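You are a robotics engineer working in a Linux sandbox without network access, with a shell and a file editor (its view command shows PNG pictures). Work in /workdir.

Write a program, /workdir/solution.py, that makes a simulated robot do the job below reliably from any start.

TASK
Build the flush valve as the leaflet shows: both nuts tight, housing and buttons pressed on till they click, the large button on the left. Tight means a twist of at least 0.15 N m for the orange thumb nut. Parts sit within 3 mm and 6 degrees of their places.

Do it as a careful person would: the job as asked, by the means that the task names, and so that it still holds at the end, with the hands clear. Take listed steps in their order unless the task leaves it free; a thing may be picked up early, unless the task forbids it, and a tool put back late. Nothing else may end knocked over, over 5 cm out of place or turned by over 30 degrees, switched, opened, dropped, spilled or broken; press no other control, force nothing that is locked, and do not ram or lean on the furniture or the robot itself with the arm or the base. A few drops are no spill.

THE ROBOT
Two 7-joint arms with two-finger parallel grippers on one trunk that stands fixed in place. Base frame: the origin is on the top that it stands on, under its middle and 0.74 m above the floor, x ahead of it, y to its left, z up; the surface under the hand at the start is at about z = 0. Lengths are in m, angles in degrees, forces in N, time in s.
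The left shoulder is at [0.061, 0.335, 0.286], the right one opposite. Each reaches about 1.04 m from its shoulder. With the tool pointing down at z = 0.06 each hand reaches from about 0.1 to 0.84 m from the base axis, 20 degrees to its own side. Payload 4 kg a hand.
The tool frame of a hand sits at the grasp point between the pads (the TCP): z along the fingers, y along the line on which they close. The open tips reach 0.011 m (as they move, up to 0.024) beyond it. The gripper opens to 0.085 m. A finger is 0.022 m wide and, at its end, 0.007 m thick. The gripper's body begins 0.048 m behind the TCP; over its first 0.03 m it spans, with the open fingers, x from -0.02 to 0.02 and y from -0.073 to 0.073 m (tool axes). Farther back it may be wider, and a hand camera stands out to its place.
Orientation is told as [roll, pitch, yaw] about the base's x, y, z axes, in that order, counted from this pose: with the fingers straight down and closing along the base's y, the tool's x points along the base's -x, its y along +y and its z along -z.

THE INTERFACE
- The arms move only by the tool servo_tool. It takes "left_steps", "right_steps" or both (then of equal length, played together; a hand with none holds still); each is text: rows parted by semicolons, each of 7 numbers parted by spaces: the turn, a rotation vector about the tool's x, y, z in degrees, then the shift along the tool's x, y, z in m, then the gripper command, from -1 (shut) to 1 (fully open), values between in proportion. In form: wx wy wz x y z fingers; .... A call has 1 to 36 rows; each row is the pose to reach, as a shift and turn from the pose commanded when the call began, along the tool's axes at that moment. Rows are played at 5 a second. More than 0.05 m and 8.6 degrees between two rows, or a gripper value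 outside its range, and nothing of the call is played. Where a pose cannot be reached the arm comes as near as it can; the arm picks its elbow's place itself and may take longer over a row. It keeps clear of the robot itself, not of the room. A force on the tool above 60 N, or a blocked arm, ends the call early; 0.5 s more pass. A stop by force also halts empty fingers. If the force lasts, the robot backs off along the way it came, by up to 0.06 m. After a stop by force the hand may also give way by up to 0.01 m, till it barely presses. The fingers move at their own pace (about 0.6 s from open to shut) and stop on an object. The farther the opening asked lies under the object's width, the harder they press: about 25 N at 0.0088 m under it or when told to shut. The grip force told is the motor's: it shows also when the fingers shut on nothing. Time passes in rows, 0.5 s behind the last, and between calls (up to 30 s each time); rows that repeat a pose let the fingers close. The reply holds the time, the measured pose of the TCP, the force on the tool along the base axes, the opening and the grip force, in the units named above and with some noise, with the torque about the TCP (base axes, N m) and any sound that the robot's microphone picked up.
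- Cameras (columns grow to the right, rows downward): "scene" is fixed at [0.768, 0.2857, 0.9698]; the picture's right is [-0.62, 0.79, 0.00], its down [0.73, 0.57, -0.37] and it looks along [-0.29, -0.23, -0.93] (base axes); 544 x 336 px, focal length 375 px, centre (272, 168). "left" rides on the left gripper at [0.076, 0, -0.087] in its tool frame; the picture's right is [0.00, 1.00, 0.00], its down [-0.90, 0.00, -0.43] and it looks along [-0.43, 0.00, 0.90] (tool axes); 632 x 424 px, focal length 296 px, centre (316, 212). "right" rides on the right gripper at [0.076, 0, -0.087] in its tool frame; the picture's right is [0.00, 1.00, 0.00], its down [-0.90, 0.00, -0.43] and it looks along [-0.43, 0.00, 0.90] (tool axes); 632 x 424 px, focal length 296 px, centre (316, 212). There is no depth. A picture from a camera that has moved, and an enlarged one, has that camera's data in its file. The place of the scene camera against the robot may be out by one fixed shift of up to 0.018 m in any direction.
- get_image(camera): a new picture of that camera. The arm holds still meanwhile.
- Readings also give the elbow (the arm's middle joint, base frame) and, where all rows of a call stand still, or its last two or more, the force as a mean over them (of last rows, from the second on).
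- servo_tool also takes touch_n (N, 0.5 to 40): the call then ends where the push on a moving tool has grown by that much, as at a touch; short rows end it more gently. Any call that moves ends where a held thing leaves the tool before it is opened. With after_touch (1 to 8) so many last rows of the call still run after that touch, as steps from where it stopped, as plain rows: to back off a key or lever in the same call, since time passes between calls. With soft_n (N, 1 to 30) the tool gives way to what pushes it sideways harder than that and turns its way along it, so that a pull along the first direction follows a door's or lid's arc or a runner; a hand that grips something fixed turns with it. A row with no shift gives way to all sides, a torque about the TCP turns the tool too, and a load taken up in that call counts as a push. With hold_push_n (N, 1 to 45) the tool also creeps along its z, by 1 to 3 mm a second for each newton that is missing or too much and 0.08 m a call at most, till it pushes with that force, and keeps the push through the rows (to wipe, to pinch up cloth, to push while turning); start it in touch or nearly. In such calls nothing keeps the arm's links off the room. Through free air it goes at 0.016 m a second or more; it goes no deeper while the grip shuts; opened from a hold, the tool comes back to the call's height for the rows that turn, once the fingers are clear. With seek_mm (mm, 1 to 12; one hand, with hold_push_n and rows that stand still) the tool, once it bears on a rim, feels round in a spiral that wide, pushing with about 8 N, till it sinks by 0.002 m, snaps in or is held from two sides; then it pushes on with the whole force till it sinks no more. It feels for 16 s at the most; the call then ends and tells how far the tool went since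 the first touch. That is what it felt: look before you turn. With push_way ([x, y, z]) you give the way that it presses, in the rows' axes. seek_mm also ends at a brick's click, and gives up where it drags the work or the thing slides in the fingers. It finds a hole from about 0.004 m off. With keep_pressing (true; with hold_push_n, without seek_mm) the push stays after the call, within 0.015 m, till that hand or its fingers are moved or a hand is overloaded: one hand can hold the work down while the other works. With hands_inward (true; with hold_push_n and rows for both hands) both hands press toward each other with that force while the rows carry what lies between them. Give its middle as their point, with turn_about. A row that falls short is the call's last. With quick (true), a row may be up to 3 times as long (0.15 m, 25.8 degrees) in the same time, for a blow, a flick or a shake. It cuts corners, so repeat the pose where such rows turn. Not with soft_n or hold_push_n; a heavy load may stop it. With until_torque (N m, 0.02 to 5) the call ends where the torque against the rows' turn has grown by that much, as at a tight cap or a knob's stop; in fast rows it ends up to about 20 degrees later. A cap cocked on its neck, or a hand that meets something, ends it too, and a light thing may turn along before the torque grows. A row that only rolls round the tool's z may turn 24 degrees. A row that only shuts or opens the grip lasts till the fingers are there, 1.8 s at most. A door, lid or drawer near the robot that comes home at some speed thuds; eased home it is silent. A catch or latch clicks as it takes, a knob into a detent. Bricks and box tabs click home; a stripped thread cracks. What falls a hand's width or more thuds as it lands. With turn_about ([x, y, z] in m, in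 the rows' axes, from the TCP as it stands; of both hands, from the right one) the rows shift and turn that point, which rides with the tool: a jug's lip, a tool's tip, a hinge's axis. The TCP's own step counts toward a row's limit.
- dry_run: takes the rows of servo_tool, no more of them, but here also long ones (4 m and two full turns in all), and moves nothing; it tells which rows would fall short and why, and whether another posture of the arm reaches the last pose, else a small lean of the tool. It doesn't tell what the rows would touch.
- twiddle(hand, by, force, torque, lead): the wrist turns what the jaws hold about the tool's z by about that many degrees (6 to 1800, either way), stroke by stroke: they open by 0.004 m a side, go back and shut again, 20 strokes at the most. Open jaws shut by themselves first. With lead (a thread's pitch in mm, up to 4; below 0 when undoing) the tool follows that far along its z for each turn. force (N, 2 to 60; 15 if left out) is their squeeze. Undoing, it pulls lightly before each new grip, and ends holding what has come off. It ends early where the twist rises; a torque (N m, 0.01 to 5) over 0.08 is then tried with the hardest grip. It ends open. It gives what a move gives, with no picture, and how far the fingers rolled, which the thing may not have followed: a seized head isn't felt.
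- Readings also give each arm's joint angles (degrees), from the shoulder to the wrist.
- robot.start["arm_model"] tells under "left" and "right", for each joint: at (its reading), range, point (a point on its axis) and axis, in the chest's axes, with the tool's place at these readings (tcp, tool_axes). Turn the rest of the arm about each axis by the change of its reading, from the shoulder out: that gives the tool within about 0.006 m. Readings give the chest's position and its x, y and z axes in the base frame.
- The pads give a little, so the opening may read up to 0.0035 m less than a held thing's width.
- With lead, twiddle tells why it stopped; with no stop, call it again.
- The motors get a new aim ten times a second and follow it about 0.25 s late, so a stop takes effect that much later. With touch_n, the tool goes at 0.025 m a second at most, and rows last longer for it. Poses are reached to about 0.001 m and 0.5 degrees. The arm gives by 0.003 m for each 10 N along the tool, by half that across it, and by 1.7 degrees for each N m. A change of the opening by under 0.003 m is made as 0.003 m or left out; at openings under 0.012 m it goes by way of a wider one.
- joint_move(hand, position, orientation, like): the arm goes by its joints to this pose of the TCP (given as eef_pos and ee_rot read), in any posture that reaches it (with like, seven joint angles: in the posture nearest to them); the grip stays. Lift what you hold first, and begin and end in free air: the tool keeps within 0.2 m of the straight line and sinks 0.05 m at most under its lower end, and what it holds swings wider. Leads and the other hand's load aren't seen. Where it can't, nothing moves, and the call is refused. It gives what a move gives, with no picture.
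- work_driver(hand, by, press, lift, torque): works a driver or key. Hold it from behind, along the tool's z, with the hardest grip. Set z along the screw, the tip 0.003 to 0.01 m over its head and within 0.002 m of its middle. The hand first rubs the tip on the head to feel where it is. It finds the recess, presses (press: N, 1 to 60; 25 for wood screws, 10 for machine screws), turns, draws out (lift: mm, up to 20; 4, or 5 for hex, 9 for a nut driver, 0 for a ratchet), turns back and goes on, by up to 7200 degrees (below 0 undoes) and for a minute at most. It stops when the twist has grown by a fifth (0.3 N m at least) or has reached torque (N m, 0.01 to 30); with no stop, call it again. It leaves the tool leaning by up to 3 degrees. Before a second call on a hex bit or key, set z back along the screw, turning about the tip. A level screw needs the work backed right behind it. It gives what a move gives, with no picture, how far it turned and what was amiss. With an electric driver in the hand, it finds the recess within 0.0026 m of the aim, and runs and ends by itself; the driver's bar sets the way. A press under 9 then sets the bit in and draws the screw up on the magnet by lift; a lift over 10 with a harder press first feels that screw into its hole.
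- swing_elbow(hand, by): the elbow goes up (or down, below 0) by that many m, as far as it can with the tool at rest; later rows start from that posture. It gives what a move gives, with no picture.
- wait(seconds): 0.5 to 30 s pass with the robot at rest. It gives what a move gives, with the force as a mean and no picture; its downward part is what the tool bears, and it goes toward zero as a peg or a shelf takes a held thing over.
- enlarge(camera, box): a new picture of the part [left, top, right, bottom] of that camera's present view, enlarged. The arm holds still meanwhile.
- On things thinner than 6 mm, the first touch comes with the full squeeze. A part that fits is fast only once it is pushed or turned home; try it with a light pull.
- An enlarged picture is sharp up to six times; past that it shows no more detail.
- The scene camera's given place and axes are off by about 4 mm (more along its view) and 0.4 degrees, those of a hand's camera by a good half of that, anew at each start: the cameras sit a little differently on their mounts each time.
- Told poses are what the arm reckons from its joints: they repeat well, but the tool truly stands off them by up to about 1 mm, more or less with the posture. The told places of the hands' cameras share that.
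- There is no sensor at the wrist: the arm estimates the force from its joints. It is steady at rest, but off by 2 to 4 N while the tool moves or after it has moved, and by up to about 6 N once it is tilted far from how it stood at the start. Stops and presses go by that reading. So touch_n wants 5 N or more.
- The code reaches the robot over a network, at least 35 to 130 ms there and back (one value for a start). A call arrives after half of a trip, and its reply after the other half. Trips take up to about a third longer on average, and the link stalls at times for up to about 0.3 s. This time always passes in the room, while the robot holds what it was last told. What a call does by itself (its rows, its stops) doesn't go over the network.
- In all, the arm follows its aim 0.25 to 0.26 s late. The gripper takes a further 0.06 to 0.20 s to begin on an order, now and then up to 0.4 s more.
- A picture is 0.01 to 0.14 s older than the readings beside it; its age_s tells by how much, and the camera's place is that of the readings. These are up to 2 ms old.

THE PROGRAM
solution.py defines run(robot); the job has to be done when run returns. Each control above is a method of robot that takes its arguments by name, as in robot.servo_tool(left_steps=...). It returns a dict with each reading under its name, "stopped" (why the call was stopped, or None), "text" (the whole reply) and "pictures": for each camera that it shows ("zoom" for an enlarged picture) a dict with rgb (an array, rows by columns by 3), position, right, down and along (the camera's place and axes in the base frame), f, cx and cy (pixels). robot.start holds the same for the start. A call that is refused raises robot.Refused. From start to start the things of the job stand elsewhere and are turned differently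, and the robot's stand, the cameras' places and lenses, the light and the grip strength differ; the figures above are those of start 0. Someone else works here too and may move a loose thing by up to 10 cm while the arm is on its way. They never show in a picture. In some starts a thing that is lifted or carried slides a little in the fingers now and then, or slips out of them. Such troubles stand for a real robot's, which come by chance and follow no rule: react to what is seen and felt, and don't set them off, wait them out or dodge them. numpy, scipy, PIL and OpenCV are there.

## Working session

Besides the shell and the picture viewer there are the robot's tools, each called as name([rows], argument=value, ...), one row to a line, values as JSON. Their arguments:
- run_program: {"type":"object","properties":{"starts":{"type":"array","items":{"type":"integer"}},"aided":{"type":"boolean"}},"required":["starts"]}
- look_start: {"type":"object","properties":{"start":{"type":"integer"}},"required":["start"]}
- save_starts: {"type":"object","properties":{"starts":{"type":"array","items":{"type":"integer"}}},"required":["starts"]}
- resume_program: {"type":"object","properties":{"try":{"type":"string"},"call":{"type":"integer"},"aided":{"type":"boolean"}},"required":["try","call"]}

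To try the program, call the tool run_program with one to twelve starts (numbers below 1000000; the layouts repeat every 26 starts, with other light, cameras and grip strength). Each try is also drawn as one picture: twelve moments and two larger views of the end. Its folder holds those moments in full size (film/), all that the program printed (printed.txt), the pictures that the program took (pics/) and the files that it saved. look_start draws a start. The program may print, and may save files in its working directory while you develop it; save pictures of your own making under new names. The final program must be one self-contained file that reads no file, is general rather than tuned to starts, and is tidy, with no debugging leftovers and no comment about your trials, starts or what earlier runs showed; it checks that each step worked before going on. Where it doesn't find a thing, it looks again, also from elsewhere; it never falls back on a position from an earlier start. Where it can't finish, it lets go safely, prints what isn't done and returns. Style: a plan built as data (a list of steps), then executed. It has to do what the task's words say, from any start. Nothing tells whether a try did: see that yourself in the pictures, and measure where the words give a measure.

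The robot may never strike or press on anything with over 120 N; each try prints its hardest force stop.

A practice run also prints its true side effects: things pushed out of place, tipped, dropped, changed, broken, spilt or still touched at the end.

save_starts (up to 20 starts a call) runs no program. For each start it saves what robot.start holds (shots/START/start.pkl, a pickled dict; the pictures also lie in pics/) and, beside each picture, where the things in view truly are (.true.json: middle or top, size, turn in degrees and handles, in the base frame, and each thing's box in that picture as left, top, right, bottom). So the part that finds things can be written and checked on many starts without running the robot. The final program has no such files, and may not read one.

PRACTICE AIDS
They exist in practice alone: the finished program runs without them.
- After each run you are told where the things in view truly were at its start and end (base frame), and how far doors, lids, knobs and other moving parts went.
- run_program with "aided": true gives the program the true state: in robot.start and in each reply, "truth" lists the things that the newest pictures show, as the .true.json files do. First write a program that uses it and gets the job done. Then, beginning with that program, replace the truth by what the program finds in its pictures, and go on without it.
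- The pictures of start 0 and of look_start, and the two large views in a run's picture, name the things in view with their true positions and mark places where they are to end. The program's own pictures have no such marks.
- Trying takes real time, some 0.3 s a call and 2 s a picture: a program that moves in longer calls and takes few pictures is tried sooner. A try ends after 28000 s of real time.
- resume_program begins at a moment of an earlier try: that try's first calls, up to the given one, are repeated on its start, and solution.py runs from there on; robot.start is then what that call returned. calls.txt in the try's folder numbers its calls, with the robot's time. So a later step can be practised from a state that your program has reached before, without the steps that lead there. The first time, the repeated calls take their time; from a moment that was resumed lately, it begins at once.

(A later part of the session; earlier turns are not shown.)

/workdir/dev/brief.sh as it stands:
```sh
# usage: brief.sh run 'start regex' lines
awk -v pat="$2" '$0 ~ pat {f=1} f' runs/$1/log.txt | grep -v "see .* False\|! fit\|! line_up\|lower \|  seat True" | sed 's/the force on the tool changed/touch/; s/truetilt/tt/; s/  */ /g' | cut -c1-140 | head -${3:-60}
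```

run_program(starts=[86,87,88,89,90,91,92,93], aided=true)

```text
start 86: the program ran to its end; ended at 827 s after 431 calls; force stops 0; side effects: none; picture: runs/030_start86/film.png
truly, at the start (base frame, m): red valve seal middle [0.545, -0.18, 0.022], turned 90.0 degrees; grey overflow tube middle [0.375, -0.18, 0.085], turned 90.0 degrees; large blue float middle [0.46, -0.18, 0.025], turned 90.0 degrees; small green float middle [0.55, 0.105, 0.022], turned 90.0 degrees; yellow guide bridge middle [0.505, -0.297, 0.022], turned 180.0 degrees; black top bridge middle [0.505, 0.24, 0.03], turned -180.0 degrees; white spacer sleeve middle [0.375, -0.26, 0.04], turned 90.0 degrees; white spacer sleeve middle [0.375, -0.325, 0.04], turned 90.0 degrees; orange thumb nut middle [0.475, 0.1, 0.018], turned 90.0 degrees; orange thumb nut middle [0.475, 0.162, 0.018], turned 90.0 degrees; white button housing middle [0.38, 0.115, 0.024], turned 90.0 degrees; large chrome button middle [0.375, 0.193, 0.021], turned 90.0 degrees; small chrome button middle [0.375, 0.251, 0.021], turned 90.0 degrees; valve seat middle [0.46, -0.035, 0.099], turned 90.0 degrees; flush valve kit board middle [0.46, -0.035, 0.012], turned 90.0 degrees; orange towel middle [0.258, 0.42, 0.023], its own corners [[0.282, 0.464, 0.003], [0.149, 0.535, 0.011], [0.145, 0.469, 0.025], [0.395, 0.408, 0.003]], 26% lying open
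truly, at the end (base frame, m): red valve seal middle [0.459, -0.036, 0.054], turned 60.0 degrees; grey overflow tube middle [0.46, -0.035, 0.114], turned 45.0 degrees; large blue float middle [0.461, -0.035, 0.076], turned 98.0 degrees; small green float middle [0.46, -0.036, 0.118], turned 38.0 degrees; yellow guide bridge middle [0.459, -0.036, 0.102], turned 90.0 degrees; black top bridge middle [0.608, -0.027, 0.02], turned -90.0 degrees; white spacer sleeve middle [0.46, -0.09, 0.136], turned 30.0 degrees; white spacer sleeve middle [0.46, 0.021, 0.136], turned 150.0 degrees; orange thumb nut middle [0.475, 0.1, 0.018], turned 90.0 degrees; orange thumb nut middle [0.475, 0.162, 0.018], turned 90.0 degrees; white button housing middle [0.38, 0.115, 0.024], turned 90.0 degrees; large chrome button middle [0.375, 0.193, 0.021], turned 90.0 degrees; small chrome button middle [0.375, 0.251, 0.021], turned 90.0 degrees; orange towel middle [0.258, 0.42, 0.023], its own corners [[0.282, 0.464, 0.003], [0.149, 0.535, 0.011], [0.145, 0.469, 0.025], [0.395, 0.408, 0.003]], 26% lying open; teal work t-shirt middle [0.239, -0.494, 0.046], its own corners (two of the hem, then the upper outer ends) [[0.196, -0.592, 0.002], [0.215, -0.56, 0.001], [0.279, -0.59, 0.031], [0.264, -0.59, 0.004]], the middle of its top edge [0.261, -0.435, 0.079], 12% lying open; bathroom cleaner spray middle [0.387, -0.772, 0.25], turned -8.0 degrees
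Trying again: the large float is not where it was.
Trying again: dropped for practice.
Trying again: the left arm did not get where it was sent: it fell short.
Trying again: the left arm did not get where it was sent: it fell short.
Trying again: the left arm did not get where it was sent: it fell short.
Trying again: the left arm did not get where it was sent: it fell short.
Trying again: the left arm did not get where it was sent: it fell short.
Trying again: the left arm did not get where it was sent: it fell short.
Trying again: the left arm did not get where it was sent: it fell short.
Trying again: the left arm did not get where it was sent: it fell short.
Trying again: the left arm did not get where it was sent: it fell short.
Stopped: the top bridge could not be fitted. Not fitted: top bridge, thumb nut, thumb nut, button housing, large button, small button.

start 87: the program ran to its end; ended at 291 s after 99 calls; force stops 0; side effects: fv seal on the floor; picture: runs/030_start87/film.png
truly, at the start (base frame, m): red valve seal middle [0.545, -0.08, 0.022], turned 90.0 degrees; grey overflow tube middle [0.375, -0.08, 0.085], turned 90.0 degrees; large blue float middle [0.46, -0.08, 0.025], turned 90.0 degrees; small green float middle [0.55, 0.205, 0.022], turned 90.0 degrees; yellow guide bridge middle [0.505, -0.197, 0.022], turned 180.0 degrees; black top bridge middle [0.505, 0.34, 0.03], turned 180.0 degrees; white spacer sleeve middle [0.375, -0.16, 0.04], turned 90.0 degrees; white spacer sleeve middle [0.375, -0.225, 0.04], turned 90.0 degrees; orange thumb nut middle [0.475, 0.2, 0.018], turned 90.0 degrees; orange thumb nut middle [0.475, 0.262, 0.018], turned 90.0 degrees; white button housing middle [0.38, 0.215, 0.024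], turned 90.0 degrees; large chrome button middle [0.375, 0.293, 0.021], turned 90.0 degrees; small chrome button middle [0.375, 0.351, 0.021], turned 90.0 degrees; valve leaflet middle [0.172, 0.038, 0.133], turned 89.0 degrees; valve seat middle [0.46, 0.065, 0.099], turned 90.0 degrees; flush valve kit board middle [0.46, 0.065, 0.012], turned 90.0 degrees
truly, at the end (base frame, m): grey overflow tube middle [0.375, -0.08, 0.085], turned 90.0 degrees; large blue float middle [0.46, -0.08, 0.025], turned 90.0 degrees; small green float middle [0.55, 0.205, 0.022], turned 90.0 degrees; yellow guide bridge middle [0.505, -0.197, 0.022], turned 180.0 degrees; black top bridge middle [0.505, 0.34, 0.03], turned 180.0 degrees; white spacer sleeve middle [0.375, -0.16, 0.04], turned 90.0 degrees; white spacer sleeve middle [0.375, -0.225, 0.04], turned 90.0 degrees; orange thumb nut middle [0.475, 0.2, 0.018], turned 90.0 degrees; orange thumb nut middle [0.475, 0.262, 0.018], turned 90.0 degrees; white button housing middle [0.38, 0.215, 0.024], turned 90.0 degrees; large chrome button middle [0.375, 0.293, 0.021], turned 90.0 degrees; small chrome button middle [0.375, 0.351, 0.021], turned 90.0 degrees; bathroom cleaner spray middle [0.387, -0.672, 0.25], turned -8.0 degrees; sanitiser spray middle [0.258, -0.681, 0.25], turned -5.0 degrees; teal work t-shirt middle [0.239, -0.394, 0.046], its own corners (two of the hem, then the upper outer ends) [[0.196, -0.492, 0.002], [0.214, -0.46, 0.001], [0.279, -0.49, 0.031], [0.264, -0.49, 0.004]], the middle of its top edge [0.261, -0.335, 0.079], 12% lying open; floor cleaner spray middle [0.394, -0.767, 0.25], turned -5.0 degrees
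Trying again: dropped for practice.
Stopped: the seal was not found. Not fitted: seal, overflow tube, large float, guide bridge, spacer sleeve, spacer sleeve, small float, top bridge, thumb nut, thumb nut, button housing, large button, small button.

start 88: the program ran to its end; ended at 567 s after 384 calls; force stops 0; side effects: none; picture: runs/030_start88/film.png
truly, at the start (base frame, m): red valve seal middle [0.545, -0.13, 0.022], turned 90.0 degrees; grey overflow tube middle [0.375, -0.13, 0.085], turned 90.0 degrees; large blue float middle [0.46, -0.13, 0.025], turned 90.0 degrees; small green float middle [0.55, 0.155, 0.022], turned 90.0 degrees; yellow guide bridge middle [0.505, -0.247, 0.022], turned 180.0 degrees; black top bridge middle [0.505, 0.29, 0.03], turned -180.0 degrees; white spacer sleeve middle [0.375, -0.21, 0.04], turned 90.0 degrees; white spacer sleeve middle [0.375, -0.275, 0.04], turned 90.0 degrees; orange thumb nut middle [0.475, 0.15, 0.018], turned 90.0 degrees; orange thumb nut middle [0.475, 0.212, 0.018], turned 90.0 degrees; white button housing middle [0.38, 0.165, 0.024], turned 90.0 degrees; large chrome button middle [0.375, 0.243, 0.021], turned 90.0 degrees; small chrome button middle [0.375, 0.301, 0.021], turned 90.0 degrees; valve seat middle [0.46, 0.015, 0.099], turned 90.0 degrees; flush valve kit board middle [0.46, 0.015, 0.012], turned 90.0 degrees; valve leaflet middle [0.171, -0.02, 0.133], turned 87.0 degrees
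truly, at the end (base frame, m): red valve seal middle [0.459, 0.015, 0.054], turned 60.0 degrees; grey overflow tube middle [0.461, 0.015, 0.114], turned 45.0 degrees; large blue float middle [0.46, 0.015, 0.076], turned 90.0 degrees; small green float middle [0.461, 0.014, 0.118], turned 143.0 degrees; yellow guide bridge middle [0.46, 0.015, 0.102], turned 89.0 degrees; black top bridge middle [0.46, 0.014, 0.178], turned 90.0 degrees; white spacer sleeve middle [0.46, -0.041, 0.136], turned 143.0 degrees; orange thumb nut middle [0.58, 0.091, 0.018], turned 59.0 degrees; orange thumb nut middle [0.475, 0.212, 0.018], turned 90.0 degrees; white button housing middle [0.38, 0.165, 0.024], turned 90.0 degrees; large chrome button middle [0.375, 0.243, 0.021], turned 90.0 degrees; small chrome button middle [0.375, 0.301, 0.021], turned 90.0 degrees; bathroom cleaner spray middle [0.387, -0.722, 0.25], turned -8.0 degrees; teal work t-shirt middle [0.239, -0.444, 0.046], its own corners (two of the hem, then the upper outer ends) [[0.196, -0.542, 0.002], [0.215, -0.51, 0.001], [0.279, -0.54, 0.031], [0.264, -0.54, 0.004]], the middle of its top edge [0.261, -0.385, 0.079], 12% lying open; orange towel middle [0.258, 0.47, 0.023], its own corners [[0.282, 0.514, 0.003], [0.149, 0.585, 0.011], [0.145, 0.519, 0.025], [0.395, 0.458, 0.003]], 26% lying open; sanitiser spray middle [0.258, -0.731, 0.25], turned -5.0 degrees
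Trying again: dropped for practice.
Trying again: the thumb nut has to be stood up first.
Trying again: the left arm did not get where it was sent: it fell short.
Trying again: the left arm did not get where it was sent: it fell short.
Trying again: the left arm did not get where it was sent: it fell short.
Trying again: the thumb nut has to be stood up first.
Trying again: the left arm did not get where it was sent: it fell short.
Trying again: the left arm did not get where it was sent: it fell short.
Trying again: the left arm did not get where it was sent: it fell short.
Trying again: the left arm did not get where it was sent: it fell short.
Stopped: the left arm did not get where it was sent: it fell short. Not fitted: thumb nut, thumb nut, button housing, large button, small button.

start 89: the program ran to its end; ended at 1678 s after 660 calls; force stops 0; side effects: none; picture: runs/030_start89/film.png
truly, at the start (base frame, m): red valve seal middle [0.545, -0.18, 0.022], turned 90.0 degrees; grey overflow tube middle [0.375, -0.18, 0.085], turned 90.0 degrees; large blue float middle [0.46, -0.18, 0.025], turned 90.0 degrees; small green float middle [0.55, 0.105, 0.022], turned 90.0 degrees; yellow guide bridge middle [0.505, -0.297, 0.022], turned 180.0 degrees; black top bridge middle [0.505, 0.24, 0.03], turned -180.0 degrees; white spacer sleeve middle [0.375, -0.26, 0.04], turned 90.0 degrees; white spacer sleeve middle [0.375, -0.325, 0.04], turned 90.0 degrees; orange thumb nut middle [0.475, 0.1, 0.018], turned 90.0 degrees; orange thumb nut middle [0.475, 0.162, 0.018], turned 90.0 degrees; white button housing middle [0.38, 0.115, 0.024], turned 90.0 degrees; large chrome button middle [0.375, 0.193, 0.021], turned 90.0 degrees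; small chrome button middle [0.375, 0.251, 0.021], turned 90.0 degrees; valve seat middle [0.46, -0.035, 0.099], turned 90.0 degrees; flush valve kit board middle [0.46, -0.035, 0.012], turned 90.0 degrees; valve leaflet middle [0.196, -0.011, 0.133], turned 89.0 degrees
truly, at the end (base frame, m): red valve seal middle [0.459, -0.035, 0.054], turned 31.0 degrees; grey overflow tube middle [0.461, -0.035, 0.114], turned 40.0 degrees; large blue float middle [0.461, -0.035, 0.076], turned 89.0 degrees; small green float middle [0.46, -0.035, 0.118], turned 38.0 degrees; yellow guide bridge middle [0.46, -0.036, 0.102], turned -90.0 degrees; black top bridge middle [0.46, -0.034, 0.178], turned -90.0 degrees; white spacer sleeve middle [0.46, -0.091, 0.136], turned 29.0 degrees; white spacer sleeve middle [0.46, 0.021, 0.136], turned 37.0 degrees; orange thumb nut middle [0.46, 0.021, 0.182], turned -133.0 degrees; orange thumb nut middle [0.46, -0.091, 0.182], turned -85.0 degrees; white button housing middle [0.46, -0.034, 0.188], turned 90.0 degrees; large chrome button middle [0.46, -0.047, 0.206], turned 90.0 degrees; small chrome button middle [0.46, -0.018, 0.206], turned 180.0 degrees; orange towel middle [0.258, 0.42, 0.023], its own corners [[0.282, 0.464, 0.003], [0.149, 0.535, 0.011], [0.145, 0.469, 0.025], [0.395, 0.408, 0.003]], 26% lying open; teal work t-shirt middle [0.239, -0.494, 0.046], its own corners (two of the hem, then the upper outer ends) [[0.196, -0.592, 0.002], [0.215, -0.56, 0.001], [0.279, -0.59, 0.031], [0.264, -0.59, 0.004]], the middle of its top edge [0.261, -0.435, 0.079], 12% lying open; bathroom cleaner spray middle [0.387, -0.772, 0.25], turned -8.0 degrees
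Trying again: the part slipped out of the fingers.
Trying again: dropped for practice.
Trying again: dropped for practice.
Trying again: the part slipped out of the fingers.
Trying again: the button housing has to be stood up first.
Trying again: the button housing has to be stood up first.
Trying again: the button housing is not where it was.
Trying again: no way of holding the part is in reach.
Trying again: the button housing is not where it was.
Trying again: the button housing has to be stood up first.
The valve is built.

start 90: the program ran to its end; ended at 1613 s after 714 calls; force stops 0; side effects: none; picture: runs/030_start90/film.png
truly, at the start (base frame, m): red valve seal middle [0.545, -0.18, 0.022], turned 90.0 degrees; grey overflow tube middle [0.375, -0.18, 0.085], turned 90.0 degrees; large blue float middle [0.46, -0.18, 0.025], turned 90.0 degrees; small green float middle [0.55, 0.105, 0.022], turned 90.0 degrees; yellow guide bridge middle [0.505, -0.297, 0.022], turned 180.0 degrees; black top bridge middle [0.505, 0.24, 0.03], turned 180.0 degrees; white spacer sleeve middle [0.375, -0.26, 0.04], turned 90.0 degrees; white spacer sleeve middle [0.375, -0.325, 0.04], turned 90.0 degrees; orange thumb nut middle [0.475, 0.1, 0.018], turned 90.0 degrees; orange thumb nut middle [0.475, 0.162, 0.018], turned 90.0 degrees; white button housing middle [0.38, 0.115, 0.024], turned 90.0 degrees; large chrome button middle [0.375, 0.193, 0.021], turned 90.0 degrees; small chrome button middle [0.375, 0.251, 0.021], turned 90.0 degrees; valve seat middle [0.46, -0.035, 0.099], turned 90.0 degrees; flush valve kit board middle [0.46, -0.035, 0.012], turned 90.0 degrees; valve leaflet middle [0.185, -0.046, 0.133], turned 85.0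 degrees
truly, at the end (base frame, m): red valve seal middle [0.466, -0.03, 0.054], turned 65.0 degrees; grey overflow tube middle [0.467, -0.03, 0.114], turned 51.0 degrees; large blue float middle [0.467, -0.031, 0.076], turned 93.0 degrees; small green float middle [0.467, -0.03, 0.118], turned 147.0 degrees; yellow guide bridge middle [0.467, -0.03, 0.102], turned 95.0 degrees; black top bridge middle [0.467, -0.031, 0.178], turned 95.0 degrees; white spacer sleeve middle [0.472, -0.086, 0.136], turned 140.0 degrees; white spacer sleeve middle [0.462, 0.026, 0.136], turned -6.0 degrees; orange thumb nut middle [0.462, 0.026, 0.182], turned -94.0 degrees; orange thumb nut middle [0.471, -0.086, 0.182], turned -125.0 degrees; white button housing middle [0.467, -0.031, 0.188], turned 95.0 degrees; large chrome button middle [0.389, 0.021, 0.021], turned 90.0 degrees; small chrome button middle [0.375, 0.251, 0.021], turned 90.0 degrees; valve seat middle [0.466, -0.03, 0.099], turned 95.0 degrees; flush valve kit board middle [0.46, -0.035, 0.012], turned 90.0 degrees; valve leaflet middle [0.185, -0.046, 0.133], turned 85.0 degrees
Trying again: dropped for practice.
Trying again: the spacer sleeve has to be stood up first.
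Trying again: dropped for practice.
Trying again: dropped for practice.
Trying again: the thumb nut has to be stood up first.
Trying again: the thumb nut has to be stood up first.
Trying again: dropped for practice.
Trying again: dropped for practice.
Trying again: the fingers met something at the button housing.
Trying again: the button housing has to be stood up first.
Trying again: dropped for practice.
Trying again: the right arm did not get where it was sent: it fell short.
Trying again: the right arm did not get where it was sent: it fell short.
Trying again: the right arm did not get where it was sent: it fell short.
Trying again: the right arm did not get where it was sent: it fell short.
Trying again: the right arm did not get where it was sent: it fell short.
Trying again: the right arm did not get where it was sent: it fell short.
Trying again: the right arm did not get where it was sent: it fell short.
Trying again: the right arm did not get where it was sent: it fell short.
Trying again: the right arm did not get where it was sent: it fell short.
Stopped: the right arm did not get where it was sent: it fell short. Not fitted: large button, small button.

start 91: the program ran to its end; ended at 1589 s after 747 calls; force stops 0; side effects: none; picture: runs/030_start91/film.png
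truly, at the start (base frame, m): red valve seal middle [0.545, -0.18, 0.022], turned 90.0 degrees; grey overflow tube middle [0.375, -0.18, 0.085], turned 90.0 degrees; large blue float middle [0.46, -0.18, 0.025], turned 90.0 degrees; small green float middle [0.55, 0.105, 0.022], turned 90.0 degrees; yellow guide bridge middle [0.505, -0.297, 0.022], turned 180.0 degrees; black top bridge middle [0.505, 0.24, 0.03], turned 180.0 degrees; white spacer sleeve middle [0.375, -0.26, 0.04], turned 90.0 degrees; white spacer sleeve middle [0.375, -0.325, 0.04], turned 90.0 degrees; orange thumb nut middle [0.475, 0.1, 0.018], turned 90.0 degrees; orange thumb nut middle [0.475, 0.162, 0.018], turned 90.0 degrees; white button housing middle [0.38, 0.115, 0.024], turned 90.0 degrees; large chrome button middle [0.375, 0.193, 0.021], turned 90.0 degrees; small chrome button middle [0.375, 0.251, 0.021], turned 90.0 degrees; valve seat middle [0.46, -0.035, 0.099], turned 90.0 degrees; flush valve kit board middle [0.46, -0.035, 0.012], turned 90.0 degrees; valve leaflet middle [0.188, -0.055, 0.133], turned 89.0 degrees
truly, at the end (base frame, m): red valve seal middle [0.459, -0.036, 0.054], turned 60.0 degrees; grey overflow tube middle [0.459, -0.034, 0.114], turned 135.0 degrees; large blue float middle [0.46, -0.034, 0.076], turned 87.0 degrees; small green float middle [0.459, -0.035, 0.118], turned 38.0 degrees; yellow guide bridge middle [0.46, -0.035, 0.102], turned -90.0 degrees; black top bridge middle [0.46, -0.035, 0.178], turned -90.0 degrees; white spacer sleeve middle [0.46, -0.091, 0.136], turned 150.0 degrees; orange thumb nut middle [0.46, 0.021, 0.182], turned -10.0 degrees; orange thumb nut middle [0.304, -0.24, 0.008], turned -81.0 degrees; white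 button housing middle [0.38, 0.115, 0.024], turned 90.0 degrees; large chrome button middle [0.375, 0.193, 0.021], turned 90.0 degrees; small chrome button middle [0.375, 0.251, 0.021], turned 90.0 degrees; orange towel middle [0.258, 0.419, 0.023], its own corners [[0.282, 0.464, 0.003], [0.149, 0.535, 0.011], [0.145, 0.469, 0.025], [0.395, 0.408, 0.003]], 26% lying open; teal work t-shirt middle [0.239, -0.494, 0.046], its own corners (two of the hem, then the upper outer ends) [[0.196, -0.592, 0.002], [0.214, -0.56, 0.001], [0.279, -0.59, 0.031], [0.264, -0.59, 0.004]], the middle of its top edge [0.261, -0.435, 0.079], 12% lying open; bathroom cleaner spray middle [0.387, -0.772, 0.25], turned -8.0 degrees; sanitiser spray middle [0.258, -0.781, 0.25], turned -5.0 degrees
Trying again: dropped for practice.
Trying again: the part slipped out of the fingers.
Trying again: dropped for practice.
Trying again: the spacer sleeve has to be stood up first.
Trying again: dropped for practice.
Trying again: the thumb nut has to be stood up first.
Trying again: the thumb nut has to be stood up first.
Trying again: the thumb nut has to be stood up first.
Trying again: dropped for practice.
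Trying again: the fingers met something at the thumb nut.
Trying again: the fingers met something at the thumb nut.
Trying again: the fingers met something at the thumb nut.
Trying again: the fingers met something at the thumb nut.
Trying again: the fingers met something at the thumb nut.
Trying again: the fingers met something at the thumb nut.
Trying again: the fingers met something at the thumb nut.
Trying again: the fingers met something at the thumb nut.
Trying again: the fingers met something at the thumb nut.
Stopped: the thumb nut could not be fitted. Not fitted: thumb nut, button housing, large button, small button.

start 92: the program ran to its end; ended at 353 s after 188 calls; force stops 0; side effects: none; picture: runs/030_start92/film.png
truly, at the start (base frame, m): red valve seal middle [0.545, -0.18, 0.022], turned 90.0 degrees; grey overflow tube middle [0.375, -0.18, 0.085], turned 90.0 degrees; large blue float middle [0.46, -0.18, 0.025], turned 90.0 degrees; small green float middle [0.55, 0.105, 0.022], turned 90.0 degrees; yellow guide bridge middle [0.505, -0.297, 0.022], turned 180.0 degrees; black top bridge middle [0.505, 0.24, 0.03], turned 180.0 degrees; white spacer sleeve middle [0.375, -0.26, 0.04], turned 90.0 degrees; white spacer sleeve middle [0.375, -0.325, 0.04], turned 90.0 degrees; orange thumb nut middle [0.475, 0.1, 0.018], turned 90.0 degrees; orange thumb nut middle [0.475, 0.162, 0.018], turned 90.0 degrees; white button housing middle [0.38, 0.115, 0.024], turned 90.0 degrees; large chrome button middle [0.375, 0.193, 0.021], turned 90.0 degrees; small chrome button middle [0.375, 0.251, 0.021], turned 90.0 degrees; valve leaflet middle [0.179, 0.054, 0.133], turned 87.0 degrees; valve seat middle [0.46, -0.035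, 0.099], turned 90.0 degrees; flush valve kit board middle [0.46, -0.035, 0.012], turned 90.0 degrees
truly, at the end (base frame, m): red valve seal middle [0.547, -0.202, 0.014], turned 81.0 degrees; grey overflow tube middle [0.375, -0.18, 0.085], turned 90.0 degrees; large blue float middle [0.46, -0.18, 0.025], turned 90.0 degrees; small green float middle [0.55, 0.105, 0.022], turned 90.0 degrees; yellow guide bridge middle [0.505, -0.297, 0.022], turned 180.0 degrees; black top bridge middle [0.505, 0.24, 0.03], turned 180.0 degrees; white spacer sleeve middle [0.375, -0.26, 0.04], turned 90.0 degrees; white spacer sleeve middle [0.375, -0.325, 0.04], turned 90.0 degrees; orange thumb nut middle [0.475, 0.1, 0.018], turned 90.0 degrees; orange thumb nut middle [0.475, 0.162, 0.018], turned 90.0 degrees; white button housing middle [0.38, 0.115, 0.024], turned 90.0 degrees; large chrome button middle [0.375, 0.193, 0.021], turned 90.0 degrees; small chrome button middle [0.375, 0.251, 0.021], turned 90.0 degrees; orange towel middle [0.258, 0.419, 0.023], its own corners [[0.282, 0.464, 0.003], [0.149, 0.535, 0.011], [0.145, 0.469, 0.025], [0.395, 0.408, 0.003]], 26% lying open; teal work t-shirt middle [0.239, -0.494, 0.046], its own corners (two of the hem, then the upper outer ends) [[0.196, -0.592, 0.002], [0.214, -0.56, 0.001], [0.279, -0.59, 0.031], [0.264, -0.59, 0.004]], the middle of its top edge [0.261, -0.435, 0.079], 12% lying open; bathroom cleaner spray middle [0.387, -0.772, 0.25], turned -8.0 degrees
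Trying again: dropped for practice.
Trying again: the seal is not where it was.
Trying again: the fingers did not close on the seal.
Trying again: the fingers did not close on the seal.
Trying again: the fingers did not close on the seal.
Trying again: the part slipped out of the fingers.
Trying again: the fingers did not close on the seal.
Trying again: the fingers did not close on the seal.
Trying again: the fingers did not close on the seal.
Trying again: the fingers did not close on the seal.
Stopped: the part slipped out of the fingers. Not fitted: seal, overflow tube, large float, guide bridge, spacer sleeve, spacer sleeve, small float, top bridge, thumb nut, thumb nut, button housing, large button, small button.

start 93: the program ran to its end; ended at 1347 s after 657 calls; force stops 0; side effects: none; picture: runs/030_start93/film.png
truly, at the start (base frame, m): red valve seal middle [0.545, -0.18, 0.022], turned 90.0 degrees; grey overflow tube middle [0.375, -0.18, 0.085], turned 90.0 degrees; large blue float middle [0.46, -0.18, 0.025], turned 90.0 degrees; small green float middle [0.55, 0.105, 0.022], turned 90.0 degrees; yellow guide bridge middle [0.505, -0.297, 0.022], turned 180.0 degrees; black top bridge middle [0.505, 0.24, 0.03], turned -180.0 degrees; white spacer sleeve middle [0.375, -0.26, 0.04], turned 90.0 degrees; white spacer sleeve middle [0.375, -0.325, 0.04], turned 90.0 degrees; orange thumb nut middle [0.475, 0.1, 0.018], turned 90.0 degrees; orange thumb nut middle [0.475, 0.162, 0.018], turned 90.0 degrees; white button housing middle [0.38, 0.115, 0.024], turned 90.0 degrees; large chrome button middle [0.375, 0.193, 0.021], turned 90.0 degrees; small chrome button middle [0.375, 0.251, 0.021], turned 90.0 degrees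; valve seat middle [0.46, -0.035, 0.099], turned 90.0 degrees; flush valve kit board middle [0.46, -0.035, 0.012], turned 90.0 degrees; valve leaflet middle [0.197, 0.003, 0.133], turned 87.0 degrees
truly, at the end (base frame, m): red valve seal middle [0.46, -0.035, 0.054], turned 30.0 degrees; grey overflow tube middle [0.46, -0.036, 0.114], turned 45.0 degrees; large blue float middle [0.461, -0.036, 0.076], turned 91.0 degrees; small green float middle [0.461, -0.036, 0.118], turned 143.0 degrees; yellow guide bridge middle [0.462, -0.036, 0.102], turned 90.0 degrees; black top bridge middle [0.461, -0.036, 0.178], turned 90.0 degrees; white spacer sleeve middle [0.461, -0.092, 0.136], turned 30.0 degrees; orange thumb nut middle [0.46, 0.02, 0.182], turned -134.0 degrees; orange thumb nut middle [0.461, -0.092, 0.182], turned -87.0 degrees; white button housing middle [0.461, -0.036, 0.188], turned 90.0 degrees; large chrome button middle [0.461, -0.048, 0.206], turned 89.0 degrees; small chrome button middle [0.462, -0.02, 0.206], turned -11.0 degrees; orange towel middle [0.258, 0.42, 0.023], its own corners [[0.282, 0.464, 0.003], [0.149, 0.535, 0.011], [0.145, 0.469, 0.025], [0.395, 0.408, 0.003]], 26% lying open; teal work t-shirt middle [0.239, -0.494, 0.046], its own corners (two of the hem, then the upper outer ends) [[0.196, -0.592, 0.002], [0.215, -0.56, 0.001], [0.279, -0.59, 0.031], [0.264, -0.59, 0.004]], the middle of its top edge [0.261, -0.435, 0.079], 12% lying open; bathroom cleaner spray middle [0.387, -0.772, 0.25], turned -8.0 degrees; sanitiser spray middle [0.258, -0.781, 0.25], turned -5.0 degrees
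Trying again: dropped for practice.
Trying again: dropped for practice.
Trying again: dropped for practice.
Trying again: the small button has to be stood up first.
Trying again: the small button does not click.
Trying again: the small button does not click.
Trying again: the small button does not click.
Trying again: the small button does not click.
Trying again: the small button does not click.
Trying again: the small button does not click.
Trying again: the small button does not click.
Trying again: the small button does not click.
Stopped: the small button could not be fitted. Not fitted: small button.
```

```bash
cd /workdir; sh dev/brief.sh 030_start86 DROP 50; echo; sh dev/brief.sh 030_start88 DROP 60
```

```text
399 #265 DROP top bridge [516.8 -29.4 235.5]
407 #273 best top bridge None
407 #273 best top bridge None
407 #273 examine top bridge NONE for [460.3 -35.3 178. ]
407 #273 inspect top bridge None
444 #279 see top bridge True 0.43 at [605.6 -27.9 23.7] tilt 180.0 err [-2.4 -0.9 -8.3] tt 23
473 #285 see top bridge True 0.41 at [604.6 -27.2 -0. ] tilt 0.0 err [-3.4 -0.2 -8. ] tt 23
473 #285 see top bridge True 0.46 at [602.9 -27.4 11. ] tilt 30.0 err [ 0.9 -0.4 1.4] tt 23
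473 #285 see top bridge True 0.41 at [610.9 -27.5 29.9] tilt 150.0 err [-3.1 -0.5 -0.5] tt 23
473 #285 see top bridge True 0.43 at [607.4 -27.5 23.7] tilt 180.0 err [-0.6 -0.5 -8.3] tt 23
473 #285 best top bridge 0.71
473 #285 examine top bridge at [603.3 -27.5 7.9] tilt 22.0 err [-0.2 -0.6 -1. ] tt 23 for [605.6 -27.9 11.7]
473 #285 HUNTED top bridge at [603.3 -27.5 7.9] tilt 22.0 err [-0.2 -0.6 -1. ] tt 23
473 #294 chose [609.7 -23.4 34.5] yaw 90 tilt 29 lean 20 gap 21.9
503 #296 see top bridge True 0.72 at [602.7 -27.6 7.9] tilt 22.0 err [-0.8 -0.7 -1. ] tt 23
506 #297 ! take_hold ShortFall('the left arm did not get where it was sent: it fell short')
515 #304 see top bridge True 0.47 at [602.8 -27.3 11. ] tilt 30.0 err [ 0.8 -0.4 1.4] tt 23
515 #304 see top bridge True 0.40 at [610.6 -27.6 29.9] tilt 150.0 err [-3.4 -0.5 -0.5] tt 23
515 #304 best top bridge 0.73
515 #304 examine top bridge at [603. -27.5 7.3] tilt 21.9 err [-0.5 -0.5 -1.5] tt 23 for [607.2 -27.6 19. ]
515 #316 chose [608.6 -19.4 32.9] yaw 270 tilt 47 lean 42 gap 17.8
551 #317 ! take_hold ShortFall('the left arm did not get where it was sent: it fell short')
556 #323 see top bridge True 0.42 at [603.3 -27.4 0. ] tilt 0.0 err [-4.7 -0.4 -8. ] tt 23
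556 #323 see top bridge True 0.43 at [602.5 -27.4 11. ] tilt 30.0 err [ 0.5 -0.5 1.4] tt 23
556 #323 see top bridge True 0.44 at [606.9 -27.6 23.7] tilt 180.0 err [-1.1 -0.6 -8.3] tt 23
556 #323 best top bridge 0.65
556 #323 examine top bridge at [602.7 -27.9 6.8] tilt 22.2 err [-0.8 -0.7 -2.1] tt 23 for [607.5 -27.5 18.5]
556 #332 chose [609.1 -23.4 32.4] yaw 270 tilt 30 lean 20 gap 21.6
591 #333 ! take_hold ShortFall('the left arm did not get where it was sent: it fell short')
598 #340 see top bridge True 0.54 at [526.1 -38. 29.1] tilt 60.0 err [-92.3 -11.1 15.1] tt 23
598 #340 see top bridge True 0.42 at [607.1 -27.6 23.7] tilt 180.0 err [-0.9 -0.6 -8.3] tt 23
598 #340 best top bridge 0.64
598 #340 examine top bridge at [602.8 -27.4 6.8] tilt 22.4 err [-0.6 -0.6 -2.1] tt 23 for [607.2 -27.7 17.9]
598 #350 chose [608.5 -19.4 32.1] yaw 270 tilt 46 lean 42 gap 18.1
632 #351 ! take_hold ShortFall('the left arm did not get where it was sent: it fell short')
638 #358 see top bridge True 0.43 at [602.7 -27.1 11. ] tilt 30.0 err [ 0.7 -0.1 1.4] tt 23
638 #358 see top bridge True 0.42 at [610.8 -27.3 29.9] tilt 150.0 err [-3.2 -0.3 -0.5] tt 23
638 #358 see top bridge True 0.46 at [607.3 -27.2 23.7] tilt 180.0 err [-0.7 -0.2 -8.3] tt 23
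638 #358 best top bridge 0.65
638 #358 examine top bridge at [603.2 -27.2 8. ] tilt 22.0 err [-0.3 -0.2 -0.9] tt 23 for [607.4 -27.6 17.9]
638 #366 chose [609.6 -23.1 34.6] yaw 270 tilt 29 lean 20 gap 22.0
671 #367 ! take_hold ShortFall('the left arm did not get where it was sent: it fell short')
678 #374 see top bridge True 0.46 at [603.1 -27.2 11. ] tilt 30.0 err [ 1.1 -0.3 1.4] tt 23
678 #374 see top bridge True 0.43 at [607.1 -27.3 23.7] tilt 180.0 err [-0.9 -0.3 -8.3] tt 23
678 #374 best top bridge 0.71
678 #374 examine top bridge at [603.2 -27.2 7.3] tilt 22.0 err [-0.3 -0.3 -1.6] tt 23 for [607.7 -27.2 19.1]
678 #381 chose [609.6 -23.2 33.6] yaw 270 tilt 29 lean 20 gap 21.6
712 #382 ! take_hold ShortFall('the left arm did not get where it was sent: it fell short')
718 #389 see top bridge True 0.48 at [603.2 -27.3 11. ] tilt 30.0 err [ 1.2 -0.4 1.4] tt 23
718 #389 see top bridge True 0.57 at [525.8 -36.3 29.1] tilt 60.0 err [-92.6 -9.4 15.1] tt 23

425 #278 DROP thumb nut [436.1 116.4 237. ]
433 #286 best thumb nut None
433 #286 see thumb nut True 0.56 at [437.7 157.4 10. ] tilt 0.0 err [ 0.7 -1.6 -0. ] tt 180
433 #286 see thumb nut True 0.46 at [436.8 159.5 19.1] tilt 120.0 err [-4.4 6.1 -2.9] tt 180
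433 #286 see thumb nut True 0.56 at [436.9 158.9 20.2] tilt 150.0 err [-1.5 3.7 -4.7] tt 180
433 #286 see thumb nut True 0.79 at [437.2 158.7 25.9] tilt 180.0 err [ 0.2 -0.3 -0.1] tt 180
433 #286 best thumb nut 0.79
433 #286 examine thumb nut at [437.1 159. 25. ] tilt 179.8 err [ 0.1 -0. -1. ] tt 180 for [459.9 70.5 182. ]
433 #286 inspect thumb nut [ 88.5 22.7 -149. 129.7 124.5 -0. ]
433 #287 chose [442.7 167.8 35.8] yaw 58 tilt 48 lean 132 gap 1.7
451 #289 see thumb nut True 0.86 at [437.3 158.7 25. ] tilt 179.8 err [ 0.3 -0.3 -1. ] tt 180
455 #292 see thumb nut True 0.76 at [437. 158.9 25. ] tilt 179.8 err [ 0. -0.1 -1. ] tt 180
458 #294 servo_tool 10 [442.7 166.8 35.8] F [ 2.3 0.3 -0.3] 
458 #295 see thumb nut True 0.80 at [437.2 159.3 25. ] tilt 179.8 err [ 0.2 0.3 -1. ] tt 180
460 #296 grip thumb nut yaw 58 [ 1.3 0.4 -14.8]
462 #298 load thumb nut moved [-0.4 0.2 0.2] 132.2 true [-0.6 -0. 0.9] 180 w 26.3
476 #308 servo_tool 6 [579.3 95.8 34.8] F [ 2.8 1.8 -1.3] touch 
477 #309 servo_tool 6 [579.5 95.9 34.8] F [ 2.2 -0.6 3.1] 
478 #310 servo_tool 6 [579.5 95.9 34.8] F [-0.4 -0.6 5.2] 
484 #313 ! lay_down ShortFall('the left arm did not get where it was sent: it fell short')
498 #327 see thumb nut True 0.65 at [579.8 125. 22.8] tilt 90.0 err [-0.2 4. -0.2] tt 90
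498 #327 best thumb nut 0.83
498 #327 examine thumb nut at [579.8 105. 23.1] tilt 90.4 err [-0.1 -0. 0. ] tt 90 for [579.3 114.4 24.5]
498 #328 chose [577.5 127.9 39.8] yaw 90 tilt 50 lean 42 gap 10.6
517 #330 see thumb nut True 0.93 at [579.9 104.7 23.1] tilt 90.4 err [-0. -0.3 0. ] tt 90
521 #333 see thumb nut True 0.74 at [579.3 105.3 23.1] tilt 90.4 err [-0.6 0.3 0. ] tt 90
524 #335 servo_tool 10 [576.9 127.9 39.2] F [ 1.4 -1.1 1.4] 
524 #336 see thumb nut True 0.71 at [579.9 105.5 23.1] tilt 90.4 err [0. 0.5 0. ] tt 90
525 #337 grip thumb nut yaw 89 [ -3. 1.6 -27.6]
527 #339 load thumb nut moved [0. 0.4 0.3] 42.3 true [-0.6 0.6 0.1] 90 w 26.6
545 #368 servo_tool 6 [579.6 73.5 34.8] F [ 3.3 0.8 -0.7] touch 
546 #369 servo_tool 6 [580.1 75. 34.9] F [ 3. 0.4 -0.4] touch 
547 #370 servo_tool 6 [580.1 75. 34.9] F [ 3.2 -0.3 4.1] 
552 #373 ! lay_down ShortFall('the left arm did not get where it was sent: it fell short')
```

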